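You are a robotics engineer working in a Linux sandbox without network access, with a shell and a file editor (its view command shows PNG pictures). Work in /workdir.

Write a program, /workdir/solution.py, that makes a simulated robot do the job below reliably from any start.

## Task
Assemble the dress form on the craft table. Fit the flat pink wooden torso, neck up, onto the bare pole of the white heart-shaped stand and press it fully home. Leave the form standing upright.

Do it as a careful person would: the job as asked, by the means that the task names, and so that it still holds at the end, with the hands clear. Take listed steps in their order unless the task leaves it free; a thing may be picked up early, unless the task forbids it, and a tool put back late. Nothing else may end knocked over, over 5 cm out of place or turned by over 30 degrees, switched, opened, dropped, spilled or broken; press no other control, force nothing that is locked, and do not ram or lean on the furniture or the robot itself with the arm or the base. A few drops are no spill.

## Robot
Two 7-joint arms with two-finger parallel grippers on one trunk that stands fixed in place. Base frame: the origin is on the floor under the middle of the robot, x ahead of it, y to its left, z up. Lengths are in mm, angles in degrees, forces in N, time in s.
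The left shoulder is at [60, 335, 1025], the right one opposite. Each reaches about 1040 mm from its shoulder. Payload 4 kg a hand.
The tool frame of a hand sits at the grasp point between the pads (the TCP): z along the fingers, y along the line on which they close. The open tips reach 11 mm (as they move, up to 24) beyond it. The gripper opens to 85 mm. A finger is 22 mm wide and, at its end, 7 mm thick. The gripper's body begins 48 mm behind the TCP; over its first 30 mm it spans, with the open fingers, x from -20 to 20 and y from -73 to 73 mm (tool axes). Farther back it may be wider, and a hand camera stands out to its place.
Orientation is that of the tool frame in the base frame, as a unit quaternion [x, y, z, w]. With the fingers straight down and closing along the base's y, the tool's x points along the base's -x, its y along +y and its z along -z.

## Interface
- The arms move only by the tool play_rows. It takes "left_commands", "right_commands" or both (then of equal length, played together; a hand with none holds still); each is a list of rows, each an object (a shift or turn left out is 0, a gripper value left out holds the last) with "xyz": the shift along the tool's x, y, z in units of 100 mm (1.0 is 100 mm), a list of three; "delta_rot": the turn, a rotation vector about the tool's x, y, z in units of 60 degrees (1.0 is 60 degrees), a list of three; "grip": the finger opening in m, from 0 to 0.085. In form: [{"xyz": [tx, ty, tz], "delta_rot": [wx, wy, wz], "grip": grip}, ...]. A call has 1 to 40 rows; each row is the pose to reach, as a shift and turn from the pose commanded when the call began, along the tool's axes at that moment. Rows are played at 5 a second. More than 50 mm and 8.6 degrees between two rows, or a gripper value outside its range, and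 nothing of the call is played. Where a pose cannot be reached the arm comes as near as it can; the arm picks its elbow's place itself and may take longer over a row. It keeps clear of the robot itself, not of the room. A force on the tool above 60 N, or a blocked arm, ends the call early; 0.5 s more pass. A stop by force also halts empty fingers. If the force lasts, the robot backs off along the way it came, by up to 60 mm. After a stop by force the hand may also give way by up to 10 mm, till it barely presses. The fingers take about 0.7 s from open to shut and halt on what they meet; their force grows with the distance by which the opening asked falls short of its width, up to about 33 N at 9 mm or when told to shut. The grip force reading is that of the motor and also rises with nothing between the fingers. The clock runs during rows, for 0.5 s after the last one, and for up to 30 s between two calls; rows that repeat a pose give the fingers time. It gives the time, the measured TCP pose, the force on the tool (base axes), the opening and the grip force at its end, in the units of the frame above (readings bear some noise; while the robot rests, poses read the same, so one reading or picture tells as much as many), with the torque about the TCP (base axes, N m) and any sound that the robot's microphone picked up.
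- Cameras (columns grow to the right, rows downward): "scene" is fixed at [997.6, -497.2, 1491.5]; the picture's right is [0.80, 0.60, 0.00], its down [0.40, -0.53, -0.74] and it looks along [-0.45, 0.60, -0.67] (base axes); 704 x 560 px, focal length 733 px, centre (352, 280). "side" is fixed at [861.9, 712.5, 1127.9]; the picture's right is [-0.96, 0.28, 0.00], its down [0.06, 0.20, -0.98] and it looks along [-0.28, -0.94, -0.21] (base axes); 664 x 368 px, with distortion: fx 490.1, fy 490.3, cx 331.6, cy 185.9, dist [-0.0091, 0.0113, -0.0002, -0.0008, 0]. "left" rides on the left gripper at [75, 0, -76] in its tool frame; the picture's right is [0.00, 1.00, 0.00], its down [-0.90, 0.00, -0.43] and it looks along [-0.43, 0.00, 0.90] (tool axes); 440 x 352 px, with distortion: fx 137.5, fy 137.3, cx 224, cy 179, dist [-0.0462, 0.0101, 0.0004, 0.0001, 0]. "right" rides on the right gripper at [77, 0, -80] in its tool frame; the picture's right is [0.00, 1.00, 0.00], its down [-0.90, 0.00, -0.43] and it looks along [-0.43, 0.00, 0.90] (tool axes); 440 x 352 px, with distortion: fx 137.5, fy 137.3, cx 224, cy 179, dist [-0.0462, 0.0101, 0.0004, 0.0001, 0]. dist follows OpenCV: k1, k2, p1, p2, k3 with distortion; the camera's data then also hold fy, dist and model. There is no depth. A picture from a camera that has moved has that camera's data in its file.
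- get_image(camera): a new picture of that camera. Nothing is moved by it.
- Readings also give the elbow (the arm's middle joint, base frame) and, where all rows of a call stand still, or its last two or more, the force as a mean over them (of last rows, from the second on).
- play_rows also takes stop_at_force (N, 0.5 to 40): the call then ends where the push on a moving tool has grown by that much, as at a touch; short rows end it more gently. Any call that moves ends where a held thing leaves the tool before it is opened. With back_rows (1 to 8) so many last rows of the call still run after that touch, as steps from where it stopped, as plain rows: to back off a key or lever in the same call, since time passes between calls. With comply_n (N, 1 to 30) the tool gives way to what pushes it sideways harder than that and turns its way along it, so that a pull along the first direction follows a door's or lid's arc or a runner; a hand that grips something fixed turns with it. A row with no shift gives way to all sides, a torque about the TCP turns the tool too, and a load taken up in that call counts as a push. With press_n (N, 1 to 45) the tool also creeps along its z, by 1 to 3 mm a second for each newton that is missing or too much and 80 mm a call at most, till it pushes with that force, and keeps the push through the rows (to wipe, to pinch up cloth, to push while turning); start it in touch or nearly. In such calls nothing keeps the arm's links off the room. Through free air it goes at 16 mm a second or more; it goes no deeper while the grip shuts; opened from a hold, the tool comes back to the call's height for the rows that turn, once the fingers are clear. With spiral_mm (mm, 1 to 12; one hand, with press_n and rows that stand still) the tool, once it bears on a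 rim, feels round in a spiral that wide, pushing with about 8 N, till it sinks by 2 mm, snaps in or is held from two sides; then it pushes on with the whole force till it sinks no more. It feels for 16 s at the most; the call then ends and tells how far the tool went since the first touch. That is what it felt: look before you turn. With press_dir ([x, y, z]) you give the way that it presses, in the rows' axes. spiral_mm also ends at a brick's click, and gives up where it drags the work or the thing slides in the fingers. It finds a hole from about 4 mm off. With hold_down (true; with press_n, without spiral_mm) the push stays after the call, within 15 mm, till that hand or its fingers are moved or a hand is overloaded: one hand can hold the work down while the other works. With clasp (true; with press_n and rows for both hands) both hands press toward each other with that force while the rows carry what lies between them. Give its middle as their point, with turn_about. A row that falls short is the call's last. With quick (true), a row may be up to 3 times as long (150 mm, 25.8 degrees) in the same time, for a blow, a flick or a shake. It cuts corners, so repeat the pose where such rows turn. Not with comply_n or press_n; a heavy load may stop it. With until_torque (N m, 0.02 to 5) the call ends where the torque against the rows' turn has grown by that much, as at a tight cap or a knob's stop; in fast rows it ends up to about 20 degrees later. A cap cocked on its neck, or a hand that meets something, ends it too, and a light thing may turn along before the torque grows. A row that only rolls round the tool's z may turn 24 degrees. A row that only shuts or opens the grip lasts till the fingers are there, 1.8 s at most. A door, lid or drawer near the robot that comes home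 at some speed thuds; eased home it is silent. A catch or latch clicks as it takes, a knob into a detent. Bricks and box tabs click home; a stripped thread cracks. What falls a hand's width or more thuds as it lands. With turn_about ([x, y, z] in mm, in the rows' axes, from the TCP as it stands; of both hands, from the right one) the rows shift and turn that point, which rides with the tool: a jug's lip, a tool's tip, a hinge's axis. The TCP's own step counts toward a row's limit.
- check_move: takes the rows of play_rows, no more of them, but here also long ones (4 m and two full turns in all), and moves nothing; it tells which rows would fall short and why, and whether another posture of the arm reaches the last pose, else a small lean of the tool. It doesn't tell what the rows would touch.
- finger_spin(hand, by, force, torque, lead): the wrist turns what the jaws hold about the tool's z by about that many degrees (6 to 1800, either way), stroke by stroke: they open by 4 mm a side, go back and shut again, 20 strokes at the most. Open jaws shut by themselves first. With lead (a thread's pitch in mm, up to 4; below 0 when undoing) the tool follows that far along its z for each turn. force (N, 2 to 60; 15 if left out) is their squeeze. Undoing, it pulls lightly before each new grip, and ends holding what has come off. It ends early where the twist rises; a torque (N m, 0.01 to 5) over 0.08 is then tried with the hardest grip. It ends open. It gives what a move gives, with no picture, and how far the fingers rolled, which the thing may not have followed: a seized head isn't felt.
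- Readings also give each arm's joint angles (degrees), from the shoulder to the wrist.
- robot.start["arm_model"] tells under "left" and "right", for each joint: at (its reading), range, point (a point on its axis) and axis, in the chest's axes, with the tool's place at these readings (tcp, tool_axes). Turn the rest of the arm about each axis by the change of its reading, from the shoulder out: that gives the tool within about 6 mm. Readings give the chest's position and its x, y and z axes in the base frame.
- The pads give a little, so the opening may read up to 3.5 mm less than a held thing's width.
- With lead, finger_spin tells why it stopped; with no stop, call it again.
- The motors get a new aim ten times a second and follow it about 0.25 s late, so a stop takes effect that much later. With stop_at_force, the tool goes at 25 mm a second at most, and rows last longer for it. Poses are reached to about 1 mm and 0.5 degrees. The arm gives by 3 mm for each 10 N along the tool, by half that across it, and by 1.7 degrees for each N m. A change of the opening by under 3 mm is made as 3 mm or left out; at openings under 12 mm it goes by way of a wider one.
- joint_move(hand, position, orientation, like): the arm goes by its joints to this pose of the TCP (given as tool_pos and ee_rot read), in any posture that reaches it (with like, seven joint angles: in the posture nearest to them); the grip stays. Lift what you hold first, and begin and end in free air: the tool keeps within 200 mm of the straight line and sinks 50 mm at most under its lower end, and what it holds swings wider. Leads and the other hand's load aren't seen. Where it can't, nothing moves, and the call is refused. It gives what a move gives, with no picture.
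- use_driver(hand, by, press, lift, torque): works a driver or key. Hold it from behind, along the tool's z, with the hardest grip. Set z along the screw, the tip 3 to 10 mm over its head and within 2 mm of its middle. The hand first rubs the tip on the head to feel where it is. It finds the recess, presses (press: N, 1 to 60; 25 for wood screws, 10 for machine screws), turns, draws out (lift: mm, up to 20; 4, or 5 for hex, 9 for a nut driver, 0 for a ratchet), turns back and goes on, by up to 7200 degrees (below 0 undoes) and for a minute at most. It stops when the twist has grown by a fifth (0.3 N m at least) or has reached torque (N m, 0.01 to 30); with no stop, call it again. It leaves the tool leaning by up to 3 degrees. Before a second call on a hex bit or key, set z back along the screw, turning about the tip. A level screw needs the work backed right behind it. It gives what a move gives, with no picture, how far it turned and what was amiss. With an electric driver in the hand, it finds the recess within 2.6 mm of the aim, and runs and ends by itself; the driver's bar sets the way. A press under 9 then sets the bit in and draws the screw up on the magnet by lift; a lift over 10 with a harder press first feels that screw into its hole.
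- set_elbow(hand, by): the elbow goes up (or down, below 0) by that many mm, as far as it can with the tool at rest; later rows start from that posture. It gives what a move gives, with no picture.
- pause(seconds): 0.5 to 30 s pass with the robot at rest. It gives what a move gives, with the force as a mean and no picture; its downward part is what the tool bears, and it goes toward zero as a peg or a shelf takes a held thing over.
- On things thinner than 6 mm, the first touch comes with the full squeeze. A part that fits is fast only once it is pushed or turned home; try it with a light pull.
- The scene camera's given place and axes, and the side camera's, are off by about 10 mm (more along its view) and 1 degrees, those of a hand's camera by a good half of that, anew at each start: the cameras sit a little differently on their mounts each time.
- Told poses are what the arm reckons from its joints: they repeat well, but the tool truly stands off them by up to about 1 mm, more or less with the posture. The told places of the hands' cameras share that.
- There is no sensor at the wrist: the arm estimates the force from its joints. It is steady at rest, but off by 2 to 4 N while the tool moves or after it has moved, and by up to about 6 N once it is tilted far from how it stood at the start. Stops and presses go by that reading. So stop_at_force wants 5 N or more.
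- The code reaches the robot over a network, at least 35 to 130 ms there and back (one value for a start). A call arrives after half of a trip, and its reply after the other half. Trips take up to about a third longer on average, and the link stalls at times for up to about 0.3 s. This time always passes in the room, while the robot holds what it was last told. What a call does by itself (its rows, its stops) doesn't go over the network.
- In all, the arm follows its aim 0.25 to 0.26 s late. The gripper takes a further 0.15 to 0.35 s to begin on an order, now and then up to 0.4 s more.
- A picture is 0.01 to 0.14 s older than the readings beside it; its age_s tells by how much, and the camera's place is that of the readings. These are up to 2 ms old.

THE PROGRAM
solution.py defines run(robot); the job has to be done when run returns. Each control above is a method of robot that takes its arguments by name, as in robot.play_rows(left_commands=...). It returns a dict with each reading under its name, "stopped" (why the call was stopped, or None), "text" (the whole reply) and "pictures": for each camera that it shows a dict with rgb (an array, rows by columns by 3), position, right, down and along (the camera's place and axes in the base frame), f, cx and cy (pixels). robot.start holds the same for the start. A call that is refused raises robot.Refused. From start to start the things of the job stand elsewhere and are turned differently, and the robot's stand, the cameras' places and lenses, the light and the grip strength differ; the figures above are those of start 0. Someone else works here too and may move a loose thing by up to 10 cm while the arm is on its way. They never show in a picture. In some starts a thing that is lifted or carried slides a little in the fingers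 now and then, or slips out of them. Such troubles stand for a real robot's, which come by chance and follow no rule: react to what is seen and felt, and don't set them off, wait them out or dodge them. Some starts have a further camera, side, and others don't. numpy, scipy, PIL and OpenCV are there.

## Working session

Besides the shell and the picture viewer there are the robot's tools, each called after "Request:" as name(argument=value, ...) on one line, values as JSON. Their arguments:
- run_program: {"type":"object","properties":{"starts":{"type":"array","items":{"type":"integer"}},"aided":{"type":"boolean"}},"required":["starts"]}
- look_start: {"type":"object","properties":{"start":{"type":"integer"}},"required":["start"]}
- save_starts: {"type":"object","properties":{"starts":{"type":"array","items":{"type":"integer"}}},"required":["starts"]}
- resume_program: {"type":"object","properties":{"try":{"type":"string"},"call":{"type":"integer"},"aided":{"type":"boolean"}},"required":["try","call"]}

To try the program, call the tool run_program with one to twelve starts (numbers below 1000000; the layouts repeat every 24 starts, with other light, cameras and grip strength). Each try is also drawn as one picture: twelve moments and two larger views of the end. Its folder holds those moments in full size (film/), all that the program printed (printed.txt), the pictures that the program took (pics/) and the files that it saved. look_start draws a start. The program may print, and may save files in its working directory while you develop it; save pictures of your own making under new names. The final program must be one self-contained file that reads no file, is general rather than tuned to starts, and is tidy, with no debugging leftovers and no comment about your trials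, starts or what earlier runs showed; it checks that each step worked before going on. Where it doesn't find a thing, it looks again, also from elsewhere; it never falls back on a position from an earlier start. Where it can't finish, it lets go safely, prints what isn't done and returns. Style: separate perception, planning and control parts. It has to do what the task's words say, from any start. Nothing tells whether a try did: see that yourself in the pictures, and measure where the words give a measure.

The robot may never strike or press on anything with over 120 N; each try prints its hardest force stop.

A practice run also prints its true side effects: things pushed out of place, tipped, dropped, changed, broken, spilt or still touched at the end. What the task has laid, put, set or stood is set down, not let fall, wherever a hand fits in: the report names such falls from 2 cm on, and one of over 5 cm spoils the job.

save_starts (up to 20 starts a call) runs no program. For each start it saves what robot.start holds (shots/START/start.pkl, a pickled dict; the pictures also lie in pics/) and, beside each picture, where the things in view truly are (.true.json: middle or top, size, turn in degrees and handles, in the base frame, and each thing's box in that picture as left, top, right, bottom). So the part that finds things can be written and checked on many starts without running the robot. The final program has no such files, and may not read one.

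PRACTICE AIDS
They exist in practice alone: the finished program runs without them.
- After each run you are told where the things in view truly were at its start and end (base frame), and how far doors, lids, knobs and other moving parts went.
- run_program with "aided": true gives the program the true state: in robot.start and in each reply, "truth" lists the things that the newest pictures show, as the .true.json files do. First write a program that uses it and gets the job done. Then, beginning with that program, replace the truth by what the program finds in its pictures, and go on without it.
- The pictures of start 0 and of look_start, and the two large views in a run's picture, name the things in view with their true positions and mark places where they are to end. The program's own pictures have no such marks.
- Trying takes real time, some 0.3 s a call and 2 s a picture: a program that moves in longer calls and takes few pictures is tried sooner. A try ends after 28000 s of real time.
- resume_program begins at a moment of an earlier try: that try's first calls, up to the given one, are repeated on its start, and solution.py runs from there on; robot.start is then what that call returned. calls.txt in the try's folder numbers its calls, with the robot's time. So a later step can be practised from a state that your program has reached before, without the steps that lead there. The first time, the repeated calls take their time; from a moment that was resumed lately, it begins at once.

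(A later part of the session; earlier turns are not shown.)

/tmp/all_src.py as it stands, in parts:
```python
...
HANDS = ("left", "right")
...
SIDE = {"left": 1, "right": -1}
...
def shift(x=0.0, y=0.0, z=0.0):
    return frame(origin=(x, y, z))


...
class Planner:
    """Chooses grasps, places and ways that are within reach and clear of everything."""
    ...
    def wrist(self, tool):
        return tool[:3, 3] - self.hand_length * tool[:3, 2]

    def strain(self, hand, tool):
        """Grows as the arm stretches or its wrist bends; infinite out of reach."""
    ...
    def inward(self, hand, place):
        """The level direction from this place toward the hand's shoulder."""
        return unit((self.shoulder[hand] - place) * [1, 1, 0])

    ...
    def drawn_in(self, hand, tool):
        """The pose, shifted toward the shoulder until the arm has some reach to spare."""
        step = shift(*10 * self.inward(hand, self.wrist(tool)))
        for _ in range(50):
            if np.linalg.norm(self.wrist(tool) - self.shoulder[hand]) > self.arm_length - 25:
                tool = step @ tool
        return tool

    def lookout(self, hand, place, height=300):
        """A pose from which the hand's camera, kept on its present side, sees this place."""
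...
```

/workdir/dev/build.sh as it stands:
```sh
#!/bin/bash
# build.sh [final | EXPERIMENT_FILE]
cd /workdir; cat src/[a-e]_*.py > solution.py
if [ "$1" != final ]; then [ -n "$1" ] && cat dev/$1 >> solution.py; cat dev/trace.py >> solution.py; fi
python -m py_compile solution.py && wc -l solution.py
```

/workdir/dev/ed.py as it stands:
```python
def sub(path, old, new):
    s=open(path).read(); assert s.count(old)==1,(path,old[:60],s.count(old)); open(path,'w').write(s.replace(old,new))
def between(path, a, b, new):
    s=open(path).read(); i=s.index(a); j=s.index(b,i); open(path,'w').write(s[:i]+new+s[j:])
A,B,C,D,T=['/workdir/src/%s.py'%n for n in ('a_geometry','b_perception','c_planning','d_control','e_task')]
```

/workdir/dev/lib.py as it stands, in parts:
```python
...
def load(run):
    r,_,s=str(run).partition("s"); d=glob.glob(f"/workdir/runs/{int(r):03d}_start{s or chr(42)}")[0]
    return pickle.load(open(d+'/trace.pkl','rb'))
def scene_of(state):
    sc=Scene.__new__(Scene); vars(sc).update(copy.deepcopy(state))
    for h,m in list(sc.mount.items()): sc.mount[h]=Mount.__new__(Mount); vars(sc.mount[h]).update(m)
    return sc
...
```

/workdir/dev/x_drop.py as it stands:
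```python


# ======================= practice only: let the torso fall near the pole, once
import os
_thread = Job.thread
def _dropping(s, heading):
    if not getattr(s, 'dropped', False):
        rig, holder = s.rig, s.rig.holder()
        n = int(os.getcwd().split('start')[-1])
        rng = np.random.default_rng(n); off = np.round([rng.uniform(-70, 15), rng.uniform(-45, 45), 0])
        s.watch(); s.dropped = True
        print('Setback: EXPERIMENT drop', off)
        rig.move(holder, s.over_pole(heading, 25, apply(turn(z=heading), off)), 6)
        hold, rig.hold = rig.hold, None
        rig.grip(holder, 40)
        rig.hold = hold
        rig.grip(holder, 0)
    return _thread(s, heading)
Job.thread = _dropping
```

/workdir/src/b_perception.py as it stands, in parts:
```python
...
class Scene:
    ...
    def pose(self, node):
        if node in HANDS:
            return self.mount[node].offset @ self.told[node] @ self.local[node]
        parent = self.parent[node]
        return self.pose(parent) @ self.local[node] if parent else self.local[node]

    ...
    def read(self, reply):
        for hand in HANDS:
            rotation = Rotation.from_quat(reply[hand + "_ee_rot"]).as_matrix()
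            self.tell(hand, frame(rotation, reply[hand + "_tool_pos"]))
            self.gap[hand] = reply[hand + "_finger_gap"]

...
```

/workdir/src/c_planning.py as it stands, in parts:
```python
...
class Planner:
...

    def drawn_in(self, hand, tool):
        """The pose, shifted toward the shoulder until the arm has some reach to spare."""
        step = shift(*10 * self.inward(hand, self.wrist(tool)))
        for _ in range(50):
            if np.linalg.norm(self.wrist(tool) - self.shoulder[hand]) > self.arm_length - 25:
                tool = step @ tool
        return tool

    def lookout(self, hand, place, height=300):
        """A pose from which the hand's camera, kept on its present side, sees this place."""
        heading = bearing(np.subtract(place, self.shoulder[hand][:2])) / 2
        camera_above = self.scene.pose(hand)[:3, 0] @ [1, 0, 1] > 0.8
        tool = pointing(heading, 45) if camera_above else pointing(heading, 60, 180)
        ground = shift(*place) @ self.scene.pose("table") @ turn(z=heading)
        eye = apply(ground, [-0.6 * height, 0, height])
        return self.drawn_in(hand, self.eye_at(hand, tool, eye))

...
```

```bash
cd /workdir && for s in 17 13; do echo == $s; awk '/EXPERIMENT/{f=1} f' runs/038_start$s/trace.txt | grep -vE "spot|fit [0-9]+ .* stand|truth heart" | cut -c1-175 | head -52; done
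```

```text
== 17
Setback: EXPERIMENT drop [  2. -31.   0.]
   #44 t66.6 play_ right x8 [889.8, -18.6, 963.1] F [-3.5, -0.1, 0.0] gap 12.0 26.5 q [-13, 83, -86, 58, -93, -26, -6]  
   #45 t68.2 play_ right x2 [889.7, -18.6, 963.2] F [-3.5, 0.0, 0.4] gap 40.4 0.1 q [-13, 83, -86, 58, -93, -26, -6] thud 
   #46 t69.7 play_ right x2 [889.7, -18.6, 963.2] F [-3.5, -0.1, 0.4] gap 0.0 19.7 q [-13, 83, -86, 58, -93, -26, -6]  
<< SETBACK thread the torso slipped out of the fingers
<< SETBACK fit_torso the torso slipped out of the fingers
Setback: the torso slipped out of the fingers
>> fetch [] t69.7
>> survey [] t69.7
   #48 t72.3 play_ right x10 [726.8, -179.7, 1030.1] F [-1.1, 0.2, -0.2] gap 85.2 0.1 q [-18, 53, -78, 72, -107, -70, -47]  
        truth pink  [973.0, 61.0, 786.0] -137.0 87
      fit 32 #49 right torso 0.59 [ 981.66 -138.    766.4 ] yaw 90.0 moved [0. 0. 0. 0. 0. 0.] table table 760.4
      fit 33 #49 right torso 0.60 [967.67 -69.76 766.4 ] yaw 84.0 moved [0. 0. 0. 0. 0. 0.] table table 760.4
      fit 34 #49 right torso 0.59 [ 946.   -106.34  766.4 ] yaw 180.0 moved [0. 0. 0. 0. 0. 0.] table table 760.4
      fit 35 #49 right torso 0.53 [ 984.33 -320.24  766.4 ] yaw -96.0 moved [0. 0. 0. 0. 0. 0.] table table 760.4
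      fit 36 #49 right torso 0.41 [ 986.34 -242.    766.4 ] yaw -90.0 moved [0. 0. 0. 0. 0. 0.] table table 760.4
      fit 46 #49 right torso 0.78 [969.93  55.97 785.67] yaw -127.0 moved [ 0.07  2.07  1.13 -2.3   0.14 -0.01] table table 760.4
   #51 t76.1 play_ left x9 [624.6, 188.1, 951.1] F [-2.7, 0.3, 1.0] gap 85.2 0.1 q [4, 25, -19, 116, -73, -17, 67]  
        truth pink  [973.0, 61.0, 786.0] -137.0 87
      fit 48 #52 left torso 0.64 [966.24  53.18 785.58] yaw -127.3 moved [ 0.2   4.54  0.73  0.28 -0.01 -0.02] table table 760.3
>> nudge [] t76.1
>> step_aside ['right'] t76.1
   #54 t78.4 play_ right x6 [862.6, -223.5, 1029.6] F [-3.0, -0.5, -0.4] gap 85.2 0.0 q [-4, 64, -74, 29, -105, -77, -21]  
>> look_closer ['left', 85.0] t78.4
   #56 t80.9 play_ left x9 [872.9, 110.5, 977.7] F [-1.1, -0.8, 0.8] gap 85.2 0.1 q [-4, 55, -18, 62, -50, 27, 80]  
        truth pink  [973.0, 61.0, 786.0] -137.0 87
      fit 50 #57 left torso 0.67 [965.32  52.1  785.78] yaw -127.3 moved [-0.2   1.23 -0.78  0.69 -0.   -0.02] table table 760.4
   #58 t83.0 play_ left x2 [872.6, 110.0, 977.8] F [-1.2, -0.9, 0.7] gap 0.0 21.7 q [-4, 55, -18, 62, -50, 26, 80]  
   #60 t84.9 play_ left x6 [909.2, 74.4, 841.2] F [-2.0, -0.9, -0.6] gap 0.0 21.8 q [-2, 72, -24, 52, -51, 20, 89]  
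   #61 t87.7 play_ left x11 [909.1, 75.1, 816.5] F [-2.1, -0.9, 0.0] gap 0.0 21.5 q [-2, 74, -25, 52, -53, 19, 93]  
   #62 t93.2 play_ left x25 [955.9, 38.1, 816.9] F [-1.2, -1.2, -1.1] gap 0.0 21.6 q [7, 82, -11, 28, -48, 30, 72]  
   #63 t95.4 play_ left x8 [956.2, 37.5, 897.4] F [-1.8, -1.6, -1.2] gap 0.0 21.9 q [8, 75, -7, 28, -45, 34, 64]  
   #65 t97.7 play_ left x8 [838.2, 44.0, 948.9] F [-2.4, 0.7, 0.9] gap 85.2 0.1 q [40, 54, 38, 63, -38, 27, 9]  
        truth pink  [999.0, 41.0, 766.0] -39.0 90
      fit 57 #66 left torso 0.99 [999.12  41.64 766.38] yaw -38.7 moved [-1.07  0.89 -0.06 -0.01 -0.   -2.67] table table 760.4
>> fetch [] t97.7
>> survey [] t97.7
   #68 t102.2 play_ left x9 [624.4, 188.9, 950.1] F [-1.1, -0.7, 1.5] gap 85.2 0.0 q [28, 23, 13, 118, -34, -6, 24]  
        truth pink  [999.0, 41.0, 766.0] -39.0 90
      fit 59 #69 left torso 0.89 [999.06  41.46 766.34] yaw -38.8 moved [-0.02  0.22 -0.02 -0.02 -0.01 -0.02] table table 760.4
   #71 t104.3 play_ right x6 [725.4, -178.0, 1031.0] F [-2.2, 0.5, -1.0] gap 85.2 0.0 q [-17, 53, -78, 71, -107, -71, -48]  
        truth pink  [999.0, 41.0, 766.0] -39.0 90
      fit 61 #72 right torso 0.92 [998.98  40.96 766.31] yaw -38.9 moved [ 0.15 -0.41 -0.02 -0.02 -0.01 -0.1 ] table table 760.4
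>> nudge [] t104.3
<< SETBACK nudge the torso is out of reach
<< SETBACK fetch the torso is out of reach
Setback: the torso is out of reach
>> fetch [] t104.3
>> survey [] t104.3
   #74 t105.8 play_ right x2 [726.8, -178.3, 1029.6] F [-2.3, 0.5, -0.4] gap 85.2 0.1 q [-17, 54, -78, 71, -107, -71, -47]  
        truth pink  [999.0, 41.0, 766.0] -39.0 90
      fit 63 #75 right torso 0.94 [999.03  40.89 766.3 ] yaw -39.0 moved [-0.   -0.02 -0.01 -0.01  0.   -0.06] table table 760.4
== 13
Setback: EXPERIMENT drop [ 4. 32.  0.]
   #44 t67.3 play_ right x8 [761.4, 50.7, 965.3] F [-1.9, 0.3, -0.9] gap 12.1 20.6 q [-14, 87, -96, 84, -58, -40, -39]  
   #45 t68.9 play_ right x2 [761.5, 50.5, 965.4] F [-0.8, 2.1, -1.5] gap 40.3 0.2 q [-14, 87, -96, 84, -59, -39, -38] thud 
   #46 t70.5 play_ right x2 [761.5, 50.5, 965.4] F [-0.9, 2.0, -1.4] gap 0.0 14.8 q [-14, 87, -96, 84, -59, -39, -38]  
<< SETBACK thread the torso slipped out of the fingers
<< SETBACK fit_torso the torso slipped out of the fingers
Setback: the torso slipped out of the fingers
>> fetch [] t70.5
>> survey [] t70.5
   #48 t73.3 play_ right x10 [724.4, -178.3, 1028.1] F [-1.4, -0.3, 0.1] gap 84.8 0.0 q [-18, 64, -97, 72, -90, -85, -51]  
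        truth pink  [679.0, 18.0, 766.0] -48.0 90
      fit 32 #49 right torso 0.99 [678.82  18.96 765.2 ] yaw 132.2 moved [ 0.16 -0.76  0.02  0.02  0.    0.15] table table 759.2
   #51 t77.2 play_ left x9 [623.3, 188.0, 948.6] F [-0.3, 0.9, 1.1] gap 85.1 0.0 q [28, 23, 13, 118, -31, -6, 21]  
        truth pink  [679.0, 18.0, 766.0] -48.0 90
      fit 34 #52 left torso 0.94 [678.22  18.84 765.13] yaw 132.1 moved [ 0.07  0.56  0.01 -0.01 -0.   -0.08] table table 759.1
>> pick ['right'] t77.2
>> step_aside ['left'] t77.2
   #54 t79.8 play_ left x5 [622.9, 187.7, 1048.9] F [-1.0, 1.4, -2.5] gap 85.1 0.0 q [56, 16, 48, 110, -26, 15, 14]  
   #55 t83.5 joint left x0 [500.4, 259.2, 1048.9] F [-1.7, 3.3, -2.1] gap 85.1 0.1 q [13, -4, -1, 128, 32, 13, -38]  
<< SETBACK step_aside the left arm finds no way
<< SETBACK pick the left arm finds no way
<< SETBACK fetch the left arm finds no way
Setback: the left arm finds no way
>> fetch [] t83.5
>> survey [] t83.5
   #57 t84.9 play_ right x2 [726.1, -178.2, 1028.8] F [-2.0, 0.0, -2.0] gap 84.8 0.1 q [-18, 64, -97, 71, -90, -85, -50]  
        truth pink  [679.0, 18.0, 766.0] -48.0 90
      fit 36 #58 right torso 0.98 [678.34  18.7  765.13] yaw 132.1 moved [-0.04 -0.05  0.    0.01 -0.    0.01] table table 759.1
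   #60 t88.3 play_ left x7 [622.9, 187.8, 947.3] F [0.7, 0.3, -0.4] gap 85.1 0.1 q [16, 24, -4, 117, 118, 11, -127]  
        truth pink  [679.0, 18.0, 766.0] -48.0 90
      fit 38 #61 left torso 0.98 [677.87  18.2  765.18] yaw 132.0 moved [-0.05  0.37  0.03  0.01 -0.   -0.02] table table 759.1
>> pick ['right'] t88.3
>> step_aside ['left'] t88.3
   #63 t91.6 play_ left x5 [622.4, 187.8, 1050.1] F [0.3, 0.2, -0.8] gap 85.1 0.0 q [70, 23, 70, 110, 127, -22, -142]  
   #64 t95.9 joint left x0 [499.7, 258.2, 1049.5] F [0.4, 1.3, 1.2] gap 85.1 0.1 q [90, -16, 63, 130, 69, 29, -73]  
<< SETBACK step_aside the left arm finds no way
<< SETBACK pick the left arm finds no way
<< SETBACK fetch the left arm finds no way
Setback: the left arm finds no way
>> fetch [] t95.9
>> survey [] t95.9
   #66 t97.4 play_ right x2 [726.1, -177.9, 1028.8] F [-2.6, 0.8, 0.0] gap 84.8 0.1 q [-18, 64, -97, 71, -90, -85, -50]  
        truth pink  [679.0, 18.0, 766.0] -48.0 90
      fit 40 #67 right torso 0.99 [677.96  18.12 765.18] yaw 132.1 moved [-0.04 -0.04 -0.01  0.01 -0.    0.01] table table 759.1
   #69 t101.2 play_ left x7 [622.3, 187.0, 946.8] F [-0.2, 0.6, -0.4] gap 85.1 0.0 q [159, -32, 128, 119, 107, 33, -105]  
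        truth pink  [679.0, 18.0, 766.0] -48.0 90
      fit 42 #70 left torso 0.96 [678.03  17.95 765.41] yaw 132.1 moved [-0.18  0.07  0.16 -0.    0.   -0.  ] table table 759.3
>> pick ['right'] t101.2
>> step_aside ['left'] t101.2
   #72 t103.7 play_ left x5 [621.6, 187.4, 1050.1] F [-0.1, 1.8, -0.9] gap 85.1 0.0 q [145, -25, 111, 110, 76, 36, -73]  
   #73 t107.0 joint left x0 [500.7, 258.0, 1049.6] F [-0.2, 1.8, -0.5] gap 85.1 0.1 q [91, -16, 64, 130, 70, 28, -74]  
<< SETBACK step_aside the left arm finds no way
```

View /workdir/runs/038_start17/film.png

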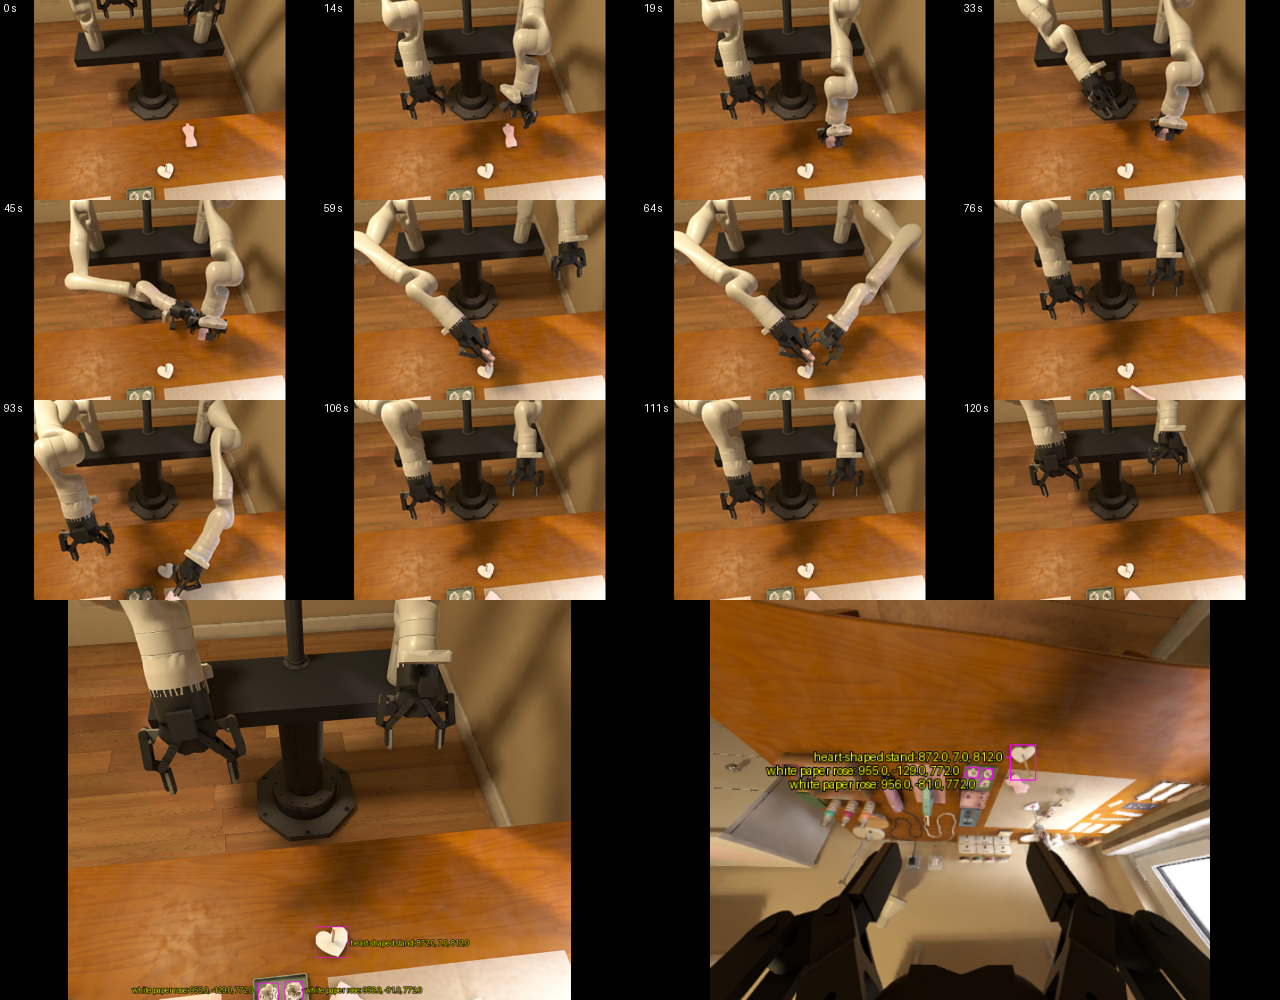

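```bash
cd /workdir/dev && cat > /tmp/e.py <<'E'
import sys; sys.path.insert(0,'/workdir/dev')
from ed import *
between(C,'    def drawn_in(','    def lookout(','''    def within_reach(self, hand, tool):
        """The pose, shifted level until the arm is neither stretched out nor folded tight."""
        step = 10 * self.inward(hand, self.wrist(tool))
        for _ in range(50):
            spare = self.arm_length - np.linalg.norm(self.wrist(tool) - self.shoulder[hand])
            if 25 < spare < 390:
                break
            tool = shift(*(step if spare <= 25 else -step)) @ tool
        return tool

''')
for p in (C,D,T):
    s=open(p).read(); open(p,'w').write(s.replace('drawn_in','within_reach'))
E
python /tmp/e.py; awk 'length>100' ../src/*.py; grep -n within_reach ../src/*.py; cat > /tmp/p.py <<'E'
import sys; sys.path.insert(0,'/workdir/dev')
from lib import *
log,fits=load('38s13')
sc=scene_of(fits[34][5]); p=Planner(log[0][2],sc)
for hand in HANDS:
  print(hand, 'camera above', sc.pose(hand)[:3,0]@[1,0,1]>0.8)
  for x in (580,620,680,740,800):
    print(x,[ (lambda t:(int(t[0,3]),int(t[1,3]),round(float(p.strain(hand,t)),2)))(p.lookout(hand,(x,SIDE[hand]*y))) for y in (0,140,250,400,550)])
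E
python /tmp/p.py; ./build.sh x_drop.py
```

```text
../src/c_planning.py:142:    def within_reach(self, hand, tool):
../src/c_planning.py:159:        return self.within_reach(hand, self.eye_at(hand, tool, eye))
../src/d_control.py:141:        start, end = (self.planner.within_reach(hand, shift(z=max(0, high - pose[2, 3])) @ pose)
../src/e_task.py:101:        self.rig.travel(hand, self.planner.within_reach(hand, tool), gap)
../src/e_task.py:342:                self.rig.move(hand, self.planner.within_reach(hand, tool))
left camera above True
580 [(441, 0, 0.43), (507, 75, 0.37), (569, 195, 0.31), (583, 447, 0.29), (495, 608, 0.38)]
620 [(467, 23, 0.39), (532, 103, 0.34), (575, 219, 0.3), (587, 426, 0.29), (522, 581, 0.35)]
680 [(507, 43, 0.35), (547, 141, 0.32), (589, 239, 0.28), (590, 408, 0.28), (538, 542, 0.33)]
740 [(566, 40, 0.3), (563, 164, 0.3), (591, 254, 0.28), (592, 396, 0.28), (564, 522, 0.3)]
800 [(626, 37, 0.27), (623, 162, 0.26), (622, 260, 0.26), (622, 392, 0.26), (623, 524, 0.26)]
right camera above False
580 [(509, -20, 0.94), (507, -153, 1.07), (506, -256, 1.16), (506, -395, 1.17), (507, -535, 1.06)]
620 [(549, -19, 0.87), (547, -152, 0.96), (546, -255, 1.02), (546, -395, 1.03), (547, -536, 0.95)]
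680 [(608, -18, 0.79), (607, -151, 0.84), (606, -255, 0.87), (606, -396, 0.88), (607, -537, 0.83)]
740 [(668, -16, 0.75), (667, -150, 0.76), (666, -254, 0.78), (666, -396, 0.78), (667, -538, 0.76)]
800 [(728, -15, 0.78), (727, -149, 0.73), (726, -254, 0.73), (726, -396, 0.73), (727, -539, 0.73)]
1703 solution.py
```

Request:
run_program(starts=[13,65,89,113,61,85,52,76,55,79,30,137], aided=true)

```text
start 13: the program ran to its end; ended at 226 s after 166 calls; force stops 0; side effects: none; picture: runs/039_start13/film.png
truly, at the start (base frame, mm): heart-shaped stand middle [782.0, 27.0, 812.0], turned -98.0 degrees; pink torso middle [723.0, 130.0, 766.0], turned -90.0 degrees
truly, at the end (base frame, mm): heart-shaped stand middle [784.0, 88.0, 812.0], turned -109.0 degrees; pink torso middle [786.0, 87.0, 909.0], turned 50.0 degrees; white paper rose middle [956.0, -81.0, 772.0], turned 135.0 degrees; white paper rose middle [955.0, -129.0, 772.0], turned -127.0 degrees; green rose tray middle [980.0, -105.0, 767.0], turned -90.0 degrees; white paper rose middle [1005.0, -80.0, 772.0], turned -171.0 degrees; white paper rose middle [1004.0, -129.0, 772.0], turned -9.0 degrees; pearl-trimmed dress form middle [1133.0, 161.0, 872.0], turned -102.0 degrees; small craft tongs middle [1032.0, -180.0, 766.0], turned 0.0 degrees; peach-rose dress form middle [1111.0, 249.0, 779.0], turned -83.0 degrees
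truly, parts that move: glue gun trigger turns from 0 (shut) to 20 (open) degrees: -0 at the start, -0 to -0 on the way, -0 at the end; glue stick in the gun slides from 0 (shut) to 52 (open) mm: 0 at the start, 0 to 0 on the way, 0 at the end; glue gun switch slides from 0 (shut) to 7 (open) mm: -0 at the start, -0 to -0 on the way, -0 at the end
Setback: the stand is not where it was
Setback: EXPERIMENT drop [ 4. 32.  0.]
Setback: the torso slipped out of the fingers
The dress form is assembled. misses 1

start 65: the program ran to its end; ended at 92 s after 72 calls; force stops 0; side effects: none; picture: runs/039_start65/film.png
truly, at the start (base frame, mm): heart-shaped stand middle [873.0, 6.0, 812.0], turned 103.0 degrees; pink torso middle [723.0, 130.0, 766.0], turned -90.0 degrees
truly, at the end (base frame, mm): heart-shaped stand middle [872.0, 8.0, 812.0], turned 105.0 degrees; white paper rose middle [955.0, -128.0, 772.0], turned -127.0 degrees; white paper rose middle [956.0, -81.0, 772.0], turned 135.0 degrees
truly, parts that move: glue gun switch slides from 0 (shut) to 7 (open) mm: -0 at the start, -0 to -0 on the way, -0 at the end; glue gun trigger turns from 0 (shut) to 20 (open) degrees: -0 at the start, -0 to -0 on the way, -0 at the end
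Setback: EXPERIMENT drop [-66.   2.   0.]
Setback: the torso slipped out of the fingers
Setback: the torso is out of reach
Setback: the torso is out of reach
Setback: the torso is out of reach
Setback: the torso is out of reach
Not done: the torso is not pressed home on the stand's pole. misses 0

start 89: the program ran to its end; ended at 194 s after 145 calls; force stops 0; side effects: none; picture: runs/039_start89/film.png
truly, at the start (base frame, mm): heart-shaped stand middle [873.0, 5.0, 812.0], turned 103.0 degrees
truly, at the end (base frame, mm): heart-shaped stand middle [828.0, 88.0, 812.0], turned 112.0 degrees; pink torso middle [826.0, 87.0, 909.0], turned -131.0 degrees; white paper rose middle [956.0, -81.0, 772.0], turned 135.0 degrees; white paper rose middle [955.0, -129.0, 772.0], turned -127.0 degrees; green rose tray middle [980.0, -105.0, 767.0], turned -90.0 degrees; white paper rose middle [1005.0, -80.0, 772.0], turned -171.0 degrees; white paper rose middle [1004.0, -129.0, 772.0], turned -9.0 degrees; pearl-trimmed dress form middle [1133.0, 161.0, 872.0], turned -102.0 degrees; peach-rose dress form middle [1111.0, 249.0, 779.0], turned -83.0 degrees; small craft tongs middle [1032.0, -180.0, 766.0], turned 0.0 degrees; pink paper rose middle [1080.0, -80.0, 772.0], turned 18.0 degrees; kraft paper sheet middle [1146.0, 240.0, 761.0], its own corners [[936.0, 477.0, 760.0], [935.0, -12.0, 760.0], [1356.0, -12.0, 760.0], [1357.0, 476.0, 760.0]], 100% lying open; pink paper rose middle [1080.0, -130.0, 772.0], turned -136.0 degrees
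truly, parts that move: glue gun trigger turns from 0 (shut) to 20 (open) degrees: -0 at the start, -0 to -0 on the way, -0 at the end; glue gun switch slides from 0 (shut) to 7 (open) mm: -0 at the start, -0 to -0 on the way, -0 at the end
Setback: the stand is not where it was
Setback: EXPERIMENT drop [-21.  24.   0.]
Setback: the torso slipped out of the fingers
The dress form is assembled. misses 0

start 113: the program ran to its end; ended at 299 s after 225 calls; force stops 0; side effects: none; picture: runs/039_start113/film.png
truly, at the start (base frame, mm): heart-shaped stand middle [873.0, 5.0, 812.0], turned 103.0 degrees
truly, at the end (base frame, mm): heart-shaped stand middle [871.0, 7.0, 812.0], turned 104.0 degrees
truly, parts that move: glue gun trigger turns from 0 (shut) to 20 (open) degrees: -0 at the start, -0 to -0 on the way, -0 at the end; glue gun switch slides from 0 (shut) to 7 (open) mm: -0 at the start, -0 to -0 on the way, -0 at the end; glue stick in the gun slides from 0 (shut) to 52 (open) mm: 0 at the start, 0 to 0 on the way, 0 at the end; pump of the peach spray slides from 0 (shut) to 6 (open) mm: -0 at the start, -0 to -0 on the way, -0 at the end
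Setback: EXPERIMENT drop [-64. -31.   0.]
Setback: the torso slipped out of the fingers
Setback: cannot find the torso
Setback: cannot find the torso
Setback: cannot find the torso
Setback: cannot find the torso
Setback: cannot find the torso
Not done: the torso is not pressed home on the stand's pole. misses 0

start 61: the program ran to its end; ended at 248 s after 184 calls; force stops 0; side effects: none; picture: runs/039_start61/film.png
truly, at the start (base frame, mm): heart-shaped stand middle [782.0, 27.0, 812.0], turned -98.0 degrees
truly, at the end (base frame, mm): heart-shaped stand middle [819.0, 85.0, 812.0], turned -85.0 degrees; pink torso middle [821.0, 85.0, 909.0], turned -38.0 degrees; white paper rose middle [958.0, -82.0, 772.0], turned 134.0 degrees; white paper rose middle [957.0, -129.0, 772.0], turned -128.0 degrees; green rose tray middle [982.0, -107.0, 767.0], turned -91.0 degrees; white paper rose middle [1006.0, -82.0, 772.0], turned -171.0 degrees; white paper rose middle [1006.0, -131.0, 772.0], turned -10.0 degrees; small craft tongs middle [1032.0, -180.0, 766.0], turned 0.0 degrees; pink paper rose middle [1080.0, -80.0, 772.0], turned 18.0 degrees; pink paper rose middle [1080.0, -130.0, 772.0], turned -136.0 degrees; pink rose tray middle [1105.0, -105.0, 767.0], turned -90.0 degrees; pink paper rose middle [1129.0, -81.0, 772.0], turned -88.0 degrees; pearl-trimmed dress form middle [1133.0, 161.0, 872.0], turned -102.0 degrees; silicone mat middle [1045.0, -280.0, 761.0], turned -90.0 degrees; glue gun middle [1052.0, -280.0, 809.0], turned 180.0 degrees; glue gun trigger middle [1072.0, -280.0, 795.0], turned to -0.0 degrees (shut 0.0, open 20.0)
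truly, parts that move: glue gun trigger turns from 0 (shut) to 20 (open) degrees: -0 at the start, -0 to -0 on the way, -0 at the end; glue gun switch slides from 0 (shut) to 7 (open) mm: -0 at the start, -0 to -0 on the way, -0 at the end; glue stick in the gun slides from 0 (shut) to 52 (open) mm: 0 at the start, 0 to 0 on the way, 0 at the end
Setback: the stand is not where it was
Setback: EXPERIMENT drop [-38.  24.   0.]
Setback: the torso slipped out of the fingers
Setback: the torso slipped out of the fingers
The dress form is assembled. misses 0

start 85: the program ran to its end; ended at 176 s after 147 calls; force stops 0; side effects: none; picture: runs/039_start85/film.png
truly, at the start (base frame, mm): heart-shaped stand middle [782.0, 27.0, 812.0], turned -98.0 degrees; pink torso middle [723.0, 130.0, 766.0], turned -90.0 degrees
truly, at the end (base frame, mm): heart-shaped stand middle [800.0, 47.0, 812.0], turned -91.0 degrees; pink torso middle [802.0, 47.0, 909.0], turned 139.0 degrees; white paper rose middle [956.0, -81.0, 772.0], turned 135.0 degrees; white paper rose middle [955.0, -128.0, 772.0], turned -127.0 degrees; green rose tray middle [980.0, -105.0, 767.0], turned -90.0 degrees; white paper rose middle [1005.0, -80.0, 772.0], turned -171.0 degrees; white paper rose middle [1004.0, -129.0, 772.0], turned -9.0 degrees; small craft tongs middle [1032.0, -180.0, 766.0], turned 0.0 degrees; pink paper rose middle [1080.0, -80.0, 772.0], turned 18.0 degrees; pink paper rose middle [1080.0, -130.0, 772.0], turned -136.0 degrees; pink rose tray middle [1105.0, -105.0, 767.0], turned -90.0 degrees; silicone mat middle [1045.0, -280.0, 761.0], turned -90.0 degrees; pink paper rose middle [1129.0, -81.0, 772.0], turned -88.0 degrees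; glue gun middle [1052.0, -280.0, 809.0], turned -180.0 degrees; glue gun trigger middle [1073.0, -280.0, 795.0], turned to -0.0 degrees (shut 0.0, open 20.0); glue gun switch middle [1094.0, -280.0, 859.0], slid to -0.0 (shut 0.0, open 7.0)
truly, parts that move: glue gun switch slides from 0 (shut) to 7 (open) mm: -0 at the start, -0 to -0 on the way, -0 at the end; glue gun trigger turns from 0 (shut) to 20 (open) degrees: -0 at the start, -0 to -0 on the way, -0 at the end; glue stick in the gun slides from 0 (shut) to 52 (open) mm: 0 at the start, 0 to 0 on the way, 0 at the end
Setback: EXPERIMENT drop [-66.  -3.   0.]
Setback: the torso slipped out of the fingers
Setback: the torso slipped out of the fingers
The dress form is assembled. misses 0

start 52: the program ran to its end; ended at 185 s after 144 calls; force stops 0; side effects: torso pink on the floor; picture: runs/039_start52/film.png
truly, at the start (base frame, mm): heart-shaped stand middle [934.0, -27.0, 812.0], turned -124.0 degrees
truly, at the end (base frame, mm): heart-shaped stand middle [934.0, -27.0, 812.0], turned -124.0 degrees
truly, parts that move: glue gun trigger turns from 0 (shut) to 20 (open) degrees: -0 at the start, -0 to -0 on the way, -0 at the end; glue stick in the gun slides from 0 (shut) to 52 (open) mm: 0 at the start, 0 to 0 on the way, 0 at the end; glue gun switch slides from 0 (shut) to 7 (open) mm: -0 at the start, -0 to -0 on the way, -0 at the end
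Setback: EXPERIMENT drop [-18.   7.   0.]
Setback: the torso slipped out of the fingers
Setback: cannot find the torso
Setback: cannot find the torso
Setback: cannot find the torso
Setback: cannot find the torso
Not done: the torso is not pressed home on the stand's pole. misses 0

start 76: the program ran to its end; ended at 91 s after 72 calls; force stops 0; side effects: none; picture: runs/039_start76/film.png
truly, at the start (base frame, mm): heart-shaped stand middle [934.0, -27.0, 812.0], turned -124.0 degrees
truly, at the end (base frame, mm): heart-shaped stand middle [934.0, -27.0, 812.0], turned -124.0 degrees
Setback: EXPERIMENT drop [-1. 44.  0.]
Setback: the torso slipped out of the fingers
Setback: the torso is out of reach
Setback: the torso is out of reach
Setback: the torso is out of reach
Setback: the torso is out of reach
Not done: the torso is not pressed home on the stand's pole. misses 0

start 55: the program ran to its end; ended at 173 s after 127 calls; force stops 0; side effects: none; picture: runs/039_start55/film.png
truly, at the start (base frame, mm): heart-shaped stand middle [918.0, -176.0, 812.0], turned -139.0 degrees
truly, at the end (base frame, mm): heart-shaped stand middle [915.0, -175.0, 812.0], turned -139.0 degrees; pink torso middle [917.0, -177.0, 909.0], turned -31.0 degrees; white paper rose middle [1005.0, -179.0, 772.0], turned -127.0 degrees; white paper rose middle [1006.0, -131.0, 772.0], turned 135.0 degrees; green rose tray middle [1030.0, -155.0, 767.0], turned -90.0 degrees; white paper rose middle [1054.0, -179.0, 772.0], turned -9.0 degrees; small craft tongs middle [1082.0, -230.0, 766.0], turned 0.0 degrees; white paper rose middle [1055.0, -131.0, 772.0], turned -171.0 degrees; silicone mat middle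 [1095.0, -330.0, 761.0], turned -90.0 degrees; glue gun middle [1102.0, -330.0, 809.0], turned 180.0 degrees; glue gun trigger middle [1122.0, -330.0, 795.0], turned to -0.0 degrees (shut 0.0, open 20.0); glue gun switch middle [1144.0, -330.0, 859.0], slid to -0.0 (shut 0.0, open 7.0); pink paper rose middle [1130.0, -180.0, 772.0], turned -136.0 degrees; glue stick in the gun middle [1180.0, -330.0, 851.0], slid to 0.0 (shut 0.0, open 52.0); pink paper rose middle [1130.0, -130.0, 772.0], turned 18.0 degrees; pink rose tray middle [1155.0, -155.0, 767.0], turned -90.0 degrees
truly, parts that move: glue gun trigger turns from 0 (shut) to 20 (open) degrees: -0 at the start, -0 to -0 on the way, -0 at the end; glue stick in the gun slides from 0 (shut) to 52 (open) mm: 0 at the start, 0 to 0 on the way, 0 at the end; glue gun switch slides from 0 (shut) to 7 (open) mm: -0 at the start, -0 to -0 on the way, -0 at the end
Setback: EXPERIMENT drop [ 1. 33.  0.]
Setback: the torso slipped out of the fingers
The dress form is assembled. misses 0

start 79: the program ran to its end; ended at 178 s after 133 calls; force stops 0; side effects: none; picture: runs/039_start79/film.png
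truly, at the start (base frame, mm): heart-shaped stand middle [918.0, -176.0, 812.0], turned -139.0 degrees; pink torso middle [773.0, 80.0, 766.0], turned -90.0 degrees
truly, at the end (base frame, mm): heart-shaped stand middle [917.0, -175.0, 812.0], turned -140.0 degrees; pink torso middle [918.0, -177.0, 909.0], turned 139.0 degrees; white paper rose middle [1005.0, -179.0, 772.0], turned -127.0 degrees; white paper rose middle [1006.0, -131.0, 772.0], turned 135.0 degrees; green rose tray middle [1030.0, -155.0, 767.0], turned -90.0 degrees; white paper rose middle [1054.0, -179.0, 772.0], turned -9.0 degrees; small craft tongs middle [1082.0, -230.0, 766.0], turned 0.0 degrees; white paper rose middle [1055.0, -131.0, 772.0], turned -171.0 degrees; silicone mat middle [1095.0, -330.0, 761.0], turned -90.0 degrees; glue gun middle [1102.0, -330.0, 809.0], turned 180.0 degrees; glue gun trigger middle [1122.0, -330.0, 795.0], turned to -0.0 degrees (shut 0.0, open 20.0); glue gun switch middle [1144.0, -330.0, 859.0], slid to -0.0 (shut 0.0, open 7.0); pink paper rose middle [1130.0, -180.0, 772.0], turned -136.0 degrees; pink paper rose middle [1130.0, -130.0, 772.0], turned 18.0 degrees; glue stick in the gun middle [1180.0, -330.0, 851.0], slid to 0.0 (shut 0.0, open 52.0); pink rose tray middle [1155.0, -155.0, 767.0], turned -90.0 degrees
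truly, parts that move: glue stick in the gun slides from 0 (shut) to 52 (open) mm: 0 at the start, 0 to 0 on the way, 0 at the end; glue gun switch slides from 0 (shut) to 7 (open) mm: -0 at the start, -0 to -0 on the way, -0 at the end; glue gun trigger turns from 0 (shut) to 20 (open) degrees: -0 at the start, -0 to -0 on the way, -0 at the end
Setback: EXPERIMENT drop [  8. -39.   0.]
Setback: the torso slipped out of the fingers
The dress form is assembled. misses 1

start 30: the program ran to its end; ended at 184 s after 144 calls; force stops 0; side effects: torso pink on the floor; picture: runs/039_start30/film.png
truly, at the start (base frame, mm): heart-shaped stand middle [814.0, -28.0, 812.0], turned 94.0 degrees
truly, at the end (base frame, mm): heart-shaped stand middle [814.0, -28.0, 812.0], turned 94.0 degrees
truly, parts that move: glue gun trigger turns from 0 (shut) to 20 (open) degrees: -0 at the start, -0 to -0 on the way, -0 at the end; glue gun switch slides from 0 (shut) to 7 (open) mm: -0 at the start, -0 to -0 on the way, -0 at the end; glue stick in the gun slides from 0 (shut) to 52 (open) mm: 0 at the start, 0 to 0 on the way, 0 at the end
Setback: EXPERIMENT drop [-50.  -6.   0.]
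Setback: the torso slipped out of the fingers
Setback: cannot find the torso
Setback: cannot find the torso
Setback: cannot find the torso
Setback: cannot find the torso
Not done: the torso is not pressed home on the stand's pole. misses 0

start 137: the program ran to its end; ended at 150 s after 134 calls; force stops 0; side effects: none; picture: runs/039_start137/film.png
truly, at the start (base frame, mm): heart-shaped stand middle [873.0, 5.0, 812.0], turned 103.0 degrees
truly, at the end (base frame, mm): heart-shaped stand middle [873.0, 5.0, 812.0], turned 103.0 degrees; white paper rose middle [955.0, -129.0, 772.0], turned -127.0 degrees; white paper rose middle [956.0, -81.0, 772.0], turned 135.0 degrees
truly, parts that move: glue gun trigger turns from 0 (shut) to 20 (open) degrees: -0 at the start, -0 to -0 on the way, -0 at the end; glue gun switch slides from 0 (shut) to 7 (open) mm: -0 at the start, -0 to -0 on the way, -0 at the end; glue stick in the gun slides from 0 (shut) to 52 (open) mm: 0 at the start, 0 to 0 on the way, 0 at the end
Setback: EXPERIMENT drop [  3. -20.   0.]
Setback: the torso slipped out of the fingers
Setback: the torso is out of reach
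Setback: the torso is out of reach
Setback: the torso is out of reach
Setback: the torso is out of reach
Setback: the torso is out of reach
Not done: the torso is not pressed home on the stand's pole. misses 0
```

```bash
cd /workdir && for s in 13 65 89 113 61 85 52 76 55 79 30 137; do echo == $s; awk '/EXPERIMENT/{f=1} f' runs/039_start$s/trace.txt | grep -E "truth (pink|heart)|>> (nudge|pick)|Setback" | awk '!/truth/ || !seen[$0]++' | cut -c1-70 | sed 's/  */ /g' | head -11 | tr '\n' '|'; echo; done
```

```text
== 13
Setback: EXPERIMENT drop [ 4. 32. 0.]|Setback: the torso slipped out of the fingers| truth heart [784.0, 89.0, 812.0] -109.0 0| truth pink [796.0, 158.0, 766.0] 105.0 90|>> nudge [] t105.7| truth pink [737.0, 238.0, 766.0] 82.0 90|>> pick ['left'] t128.7| truth pink [753.0, 218.0, 853.0] 29.0 90| truth pink [785.0, 89.0, 942.0] 50.0 5| truth pink [787.0, 89.0, 925.0] 51.0 0| truth heart [784.0, 90.0, 812.0] -109.0 0|
== 65
Setback: EXPERIMENT drop [-66. 2. 0.]|Setback: the torso slipped out of the fingers| truth heart [872.0, 8.0, 812.0] 105.0 0| truth pink [921.0, 5.0, 772.0] -16.0 96|>> nudge [] t73.6|Setback: the torso is out of reach|>> nudge [] t77.7|Setback: the torso is out of reach|>> nudge [] t81.8|Setback: the torso is out of reach|>> nudge [] t85.9|
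== 89
Setback: EXPERIMENT drop [-21. 24. 0.]|Setback: the torso slipped out of the fingers| truth heart [829.0, 89.0, 812.0] 112.0 0| truth pink [826.0, 8.0, 771.0] -159.0 94|>> nudge [] t85.2| truth pink [789.0, -36.0, 766.0] -159.0 90|>> pick ['left'] t111.9| truth pink [772.0, -22.0, 853.0] -150.0 90| truth pink [772.0, -22.0, 854.0] -150.0 90| truth pink [827.0, 89.0, 946.0] -131.0 0| truth pink [827.0, 89.0, 928.0] -131.0 0|
== 113
Setback: EXPERIMENT drop [-64. -31. 0.]|Setback: the torso slipped out of the fingers| truth heart [872.0, 7.0, 812.0] 104.0 0| truth pink [910.0, 6.0, 772.0] 159.0 89|>> nudge [] t93.5| truth heart [871.0, 7.0, 812.0] 104.0 0| truth pink [957.0, 28.0, 766.0] 166.0 90|>> nudge [] t122.9| truth pink [937.0, 145.0, 766.0] 155.0 90|Setback: cannot find the torso|Setback: cannot find the torso|
== 61
Setback: EXPERIMENT drop [-38. 24. 0.]|Setback: the torso slipped out of the fingers| truth heart [821.0, 85.0, 812.0] -85.0 0| truth pink [704.0, -14.0, 766.0] 116.0 90|>> pick ['right'] t94.0| truth pink [748.0, -140.0, 851.0] 105.0 93| truth pink [748.0, -141.0, 851.0] 105.0 93|Setback: the torso slipped out of the fingers| truth pink [891.0, -70.0, 766.0] -25.0 90|>> nudge [] t145.8| truth pink [730.0, -60.0, 766.0] -33.0 90|
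== 85
Setback: EXPERIMENT drop [-66. -3. 0.]|Setback: the torso slipped out of the fingers| truth heart [800.0, 46.0, 812.0] -91.0 0| truth pink [746.0, -89.0, 766.0] 153.0 90|>> pick ['right'] t73.4|Setback: the torso slipped out of the fingers| truth pink [751.0, -85.0, 766.0] 158.0 90|>> pick ['right'] t97.1| truth pink [746.0, -142.0, 853.0] 106.0 90| truth pink [746.0, -142.0, 852.0] 106.0 90| truth pink [804.0, 47.0, 946.0] 139.0 0|
== 52
Setback: EXPERIMENT drop [-18. 7. 0.]|Setback: the torso slipped out of the fingers| truth heart [934.0, -27.0, 812.0] -124.0 0|Setback: cannot find the torso|Setback: cannot find the torso|Setback: cannot find the torso|Setback: cannot find the torso|
== 76
Setback: EXPERIMENT drop [-1. 44. 0.]|Setback: the torso slipped out of the fingers| truth heart [934.0, -27.0, 812.0] -124.0 0| truth pink [991.0, 15.0, 771.0] -90.0 94|>> nudge [] t76.4|Setback: the torso is out of reach|>> nudge [] t79.3|Setback: the torso is out of reach|>> nudge [] t82.2|Setback: the torso is out of reach|>> nudge [] t85.1|
== 55
Setback: EXPERIMENT drop [ 1. 33. 0.]|Setback: the torso slipped out of the fingers| truth heart [918.0, -176.0, 812.0] -139.0 0| truth pink [876.0, -62.0, 766.0] -139.0 90|>> nudge [] t73.5| truth pink [783.0, -120.0, 766.0] -140.0 90|>> pick ['right'] t100.9| truth pink [801.0, -141.0, 854.0] -75.0 90| truth pink [801.0, -141.0, 855.0] -75.0 90| truth pink [921.0, -179.0, 946.0] -31.0 0| truth pink [920.0, -177.0, 929.0] -31.0 0|
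== 79
Setback: EXPERIMENT drop [ 8. -39. 0.]|Setback: the torso slipped out of the fingers| truth heart [918.0, -176.0, 812.0] -140.0 0| truth pink [906.0, -279.0, 766.0] 129.0 90|>> nudge [] t74.8| truth pink [790.0, -299.0, 766.0] 131.0 90|>> pick ['right'] t102.5| truth pink [770.0, -300.0, 854.0] 120.0 90| truth pink [770.0, -300.0, 853.0] 120.0 90| truth pink [921.0, -178.0, 945.0] 139.0 0| truth pink [920.0, -178.0, 945.0] 139.0 0|
== 30
Setback: EXPERIMENT drop [-50. -6. 0.]|Setback: the torso slipped out of the fingers| truth heart [814.0, -28.0, 812.0] 94.0 0|Setback: cannot find the torso|Setback: cannot find the torso|Setback: cannot find the torso|Setback: cannot find the torso|
== 137
Setback: EXPERIMENT drop [ 3. -20. 0.]|Setback: the torso slipped out of the fingers| truth heart [873.0, 5.0, 812.0] 103.0 0| truth pink [961.0, 52.0, 786.0] -150.0 87|>> nudge [] t107.0| truth pink [977.0, 24.0, 766.0] -62.0 90|>> nudge [] t135.2|Setback: the torso is out of reach|>> nudge [] t137.8|Setback: the torso is out of reach|>> nudge [] t140.4|
```

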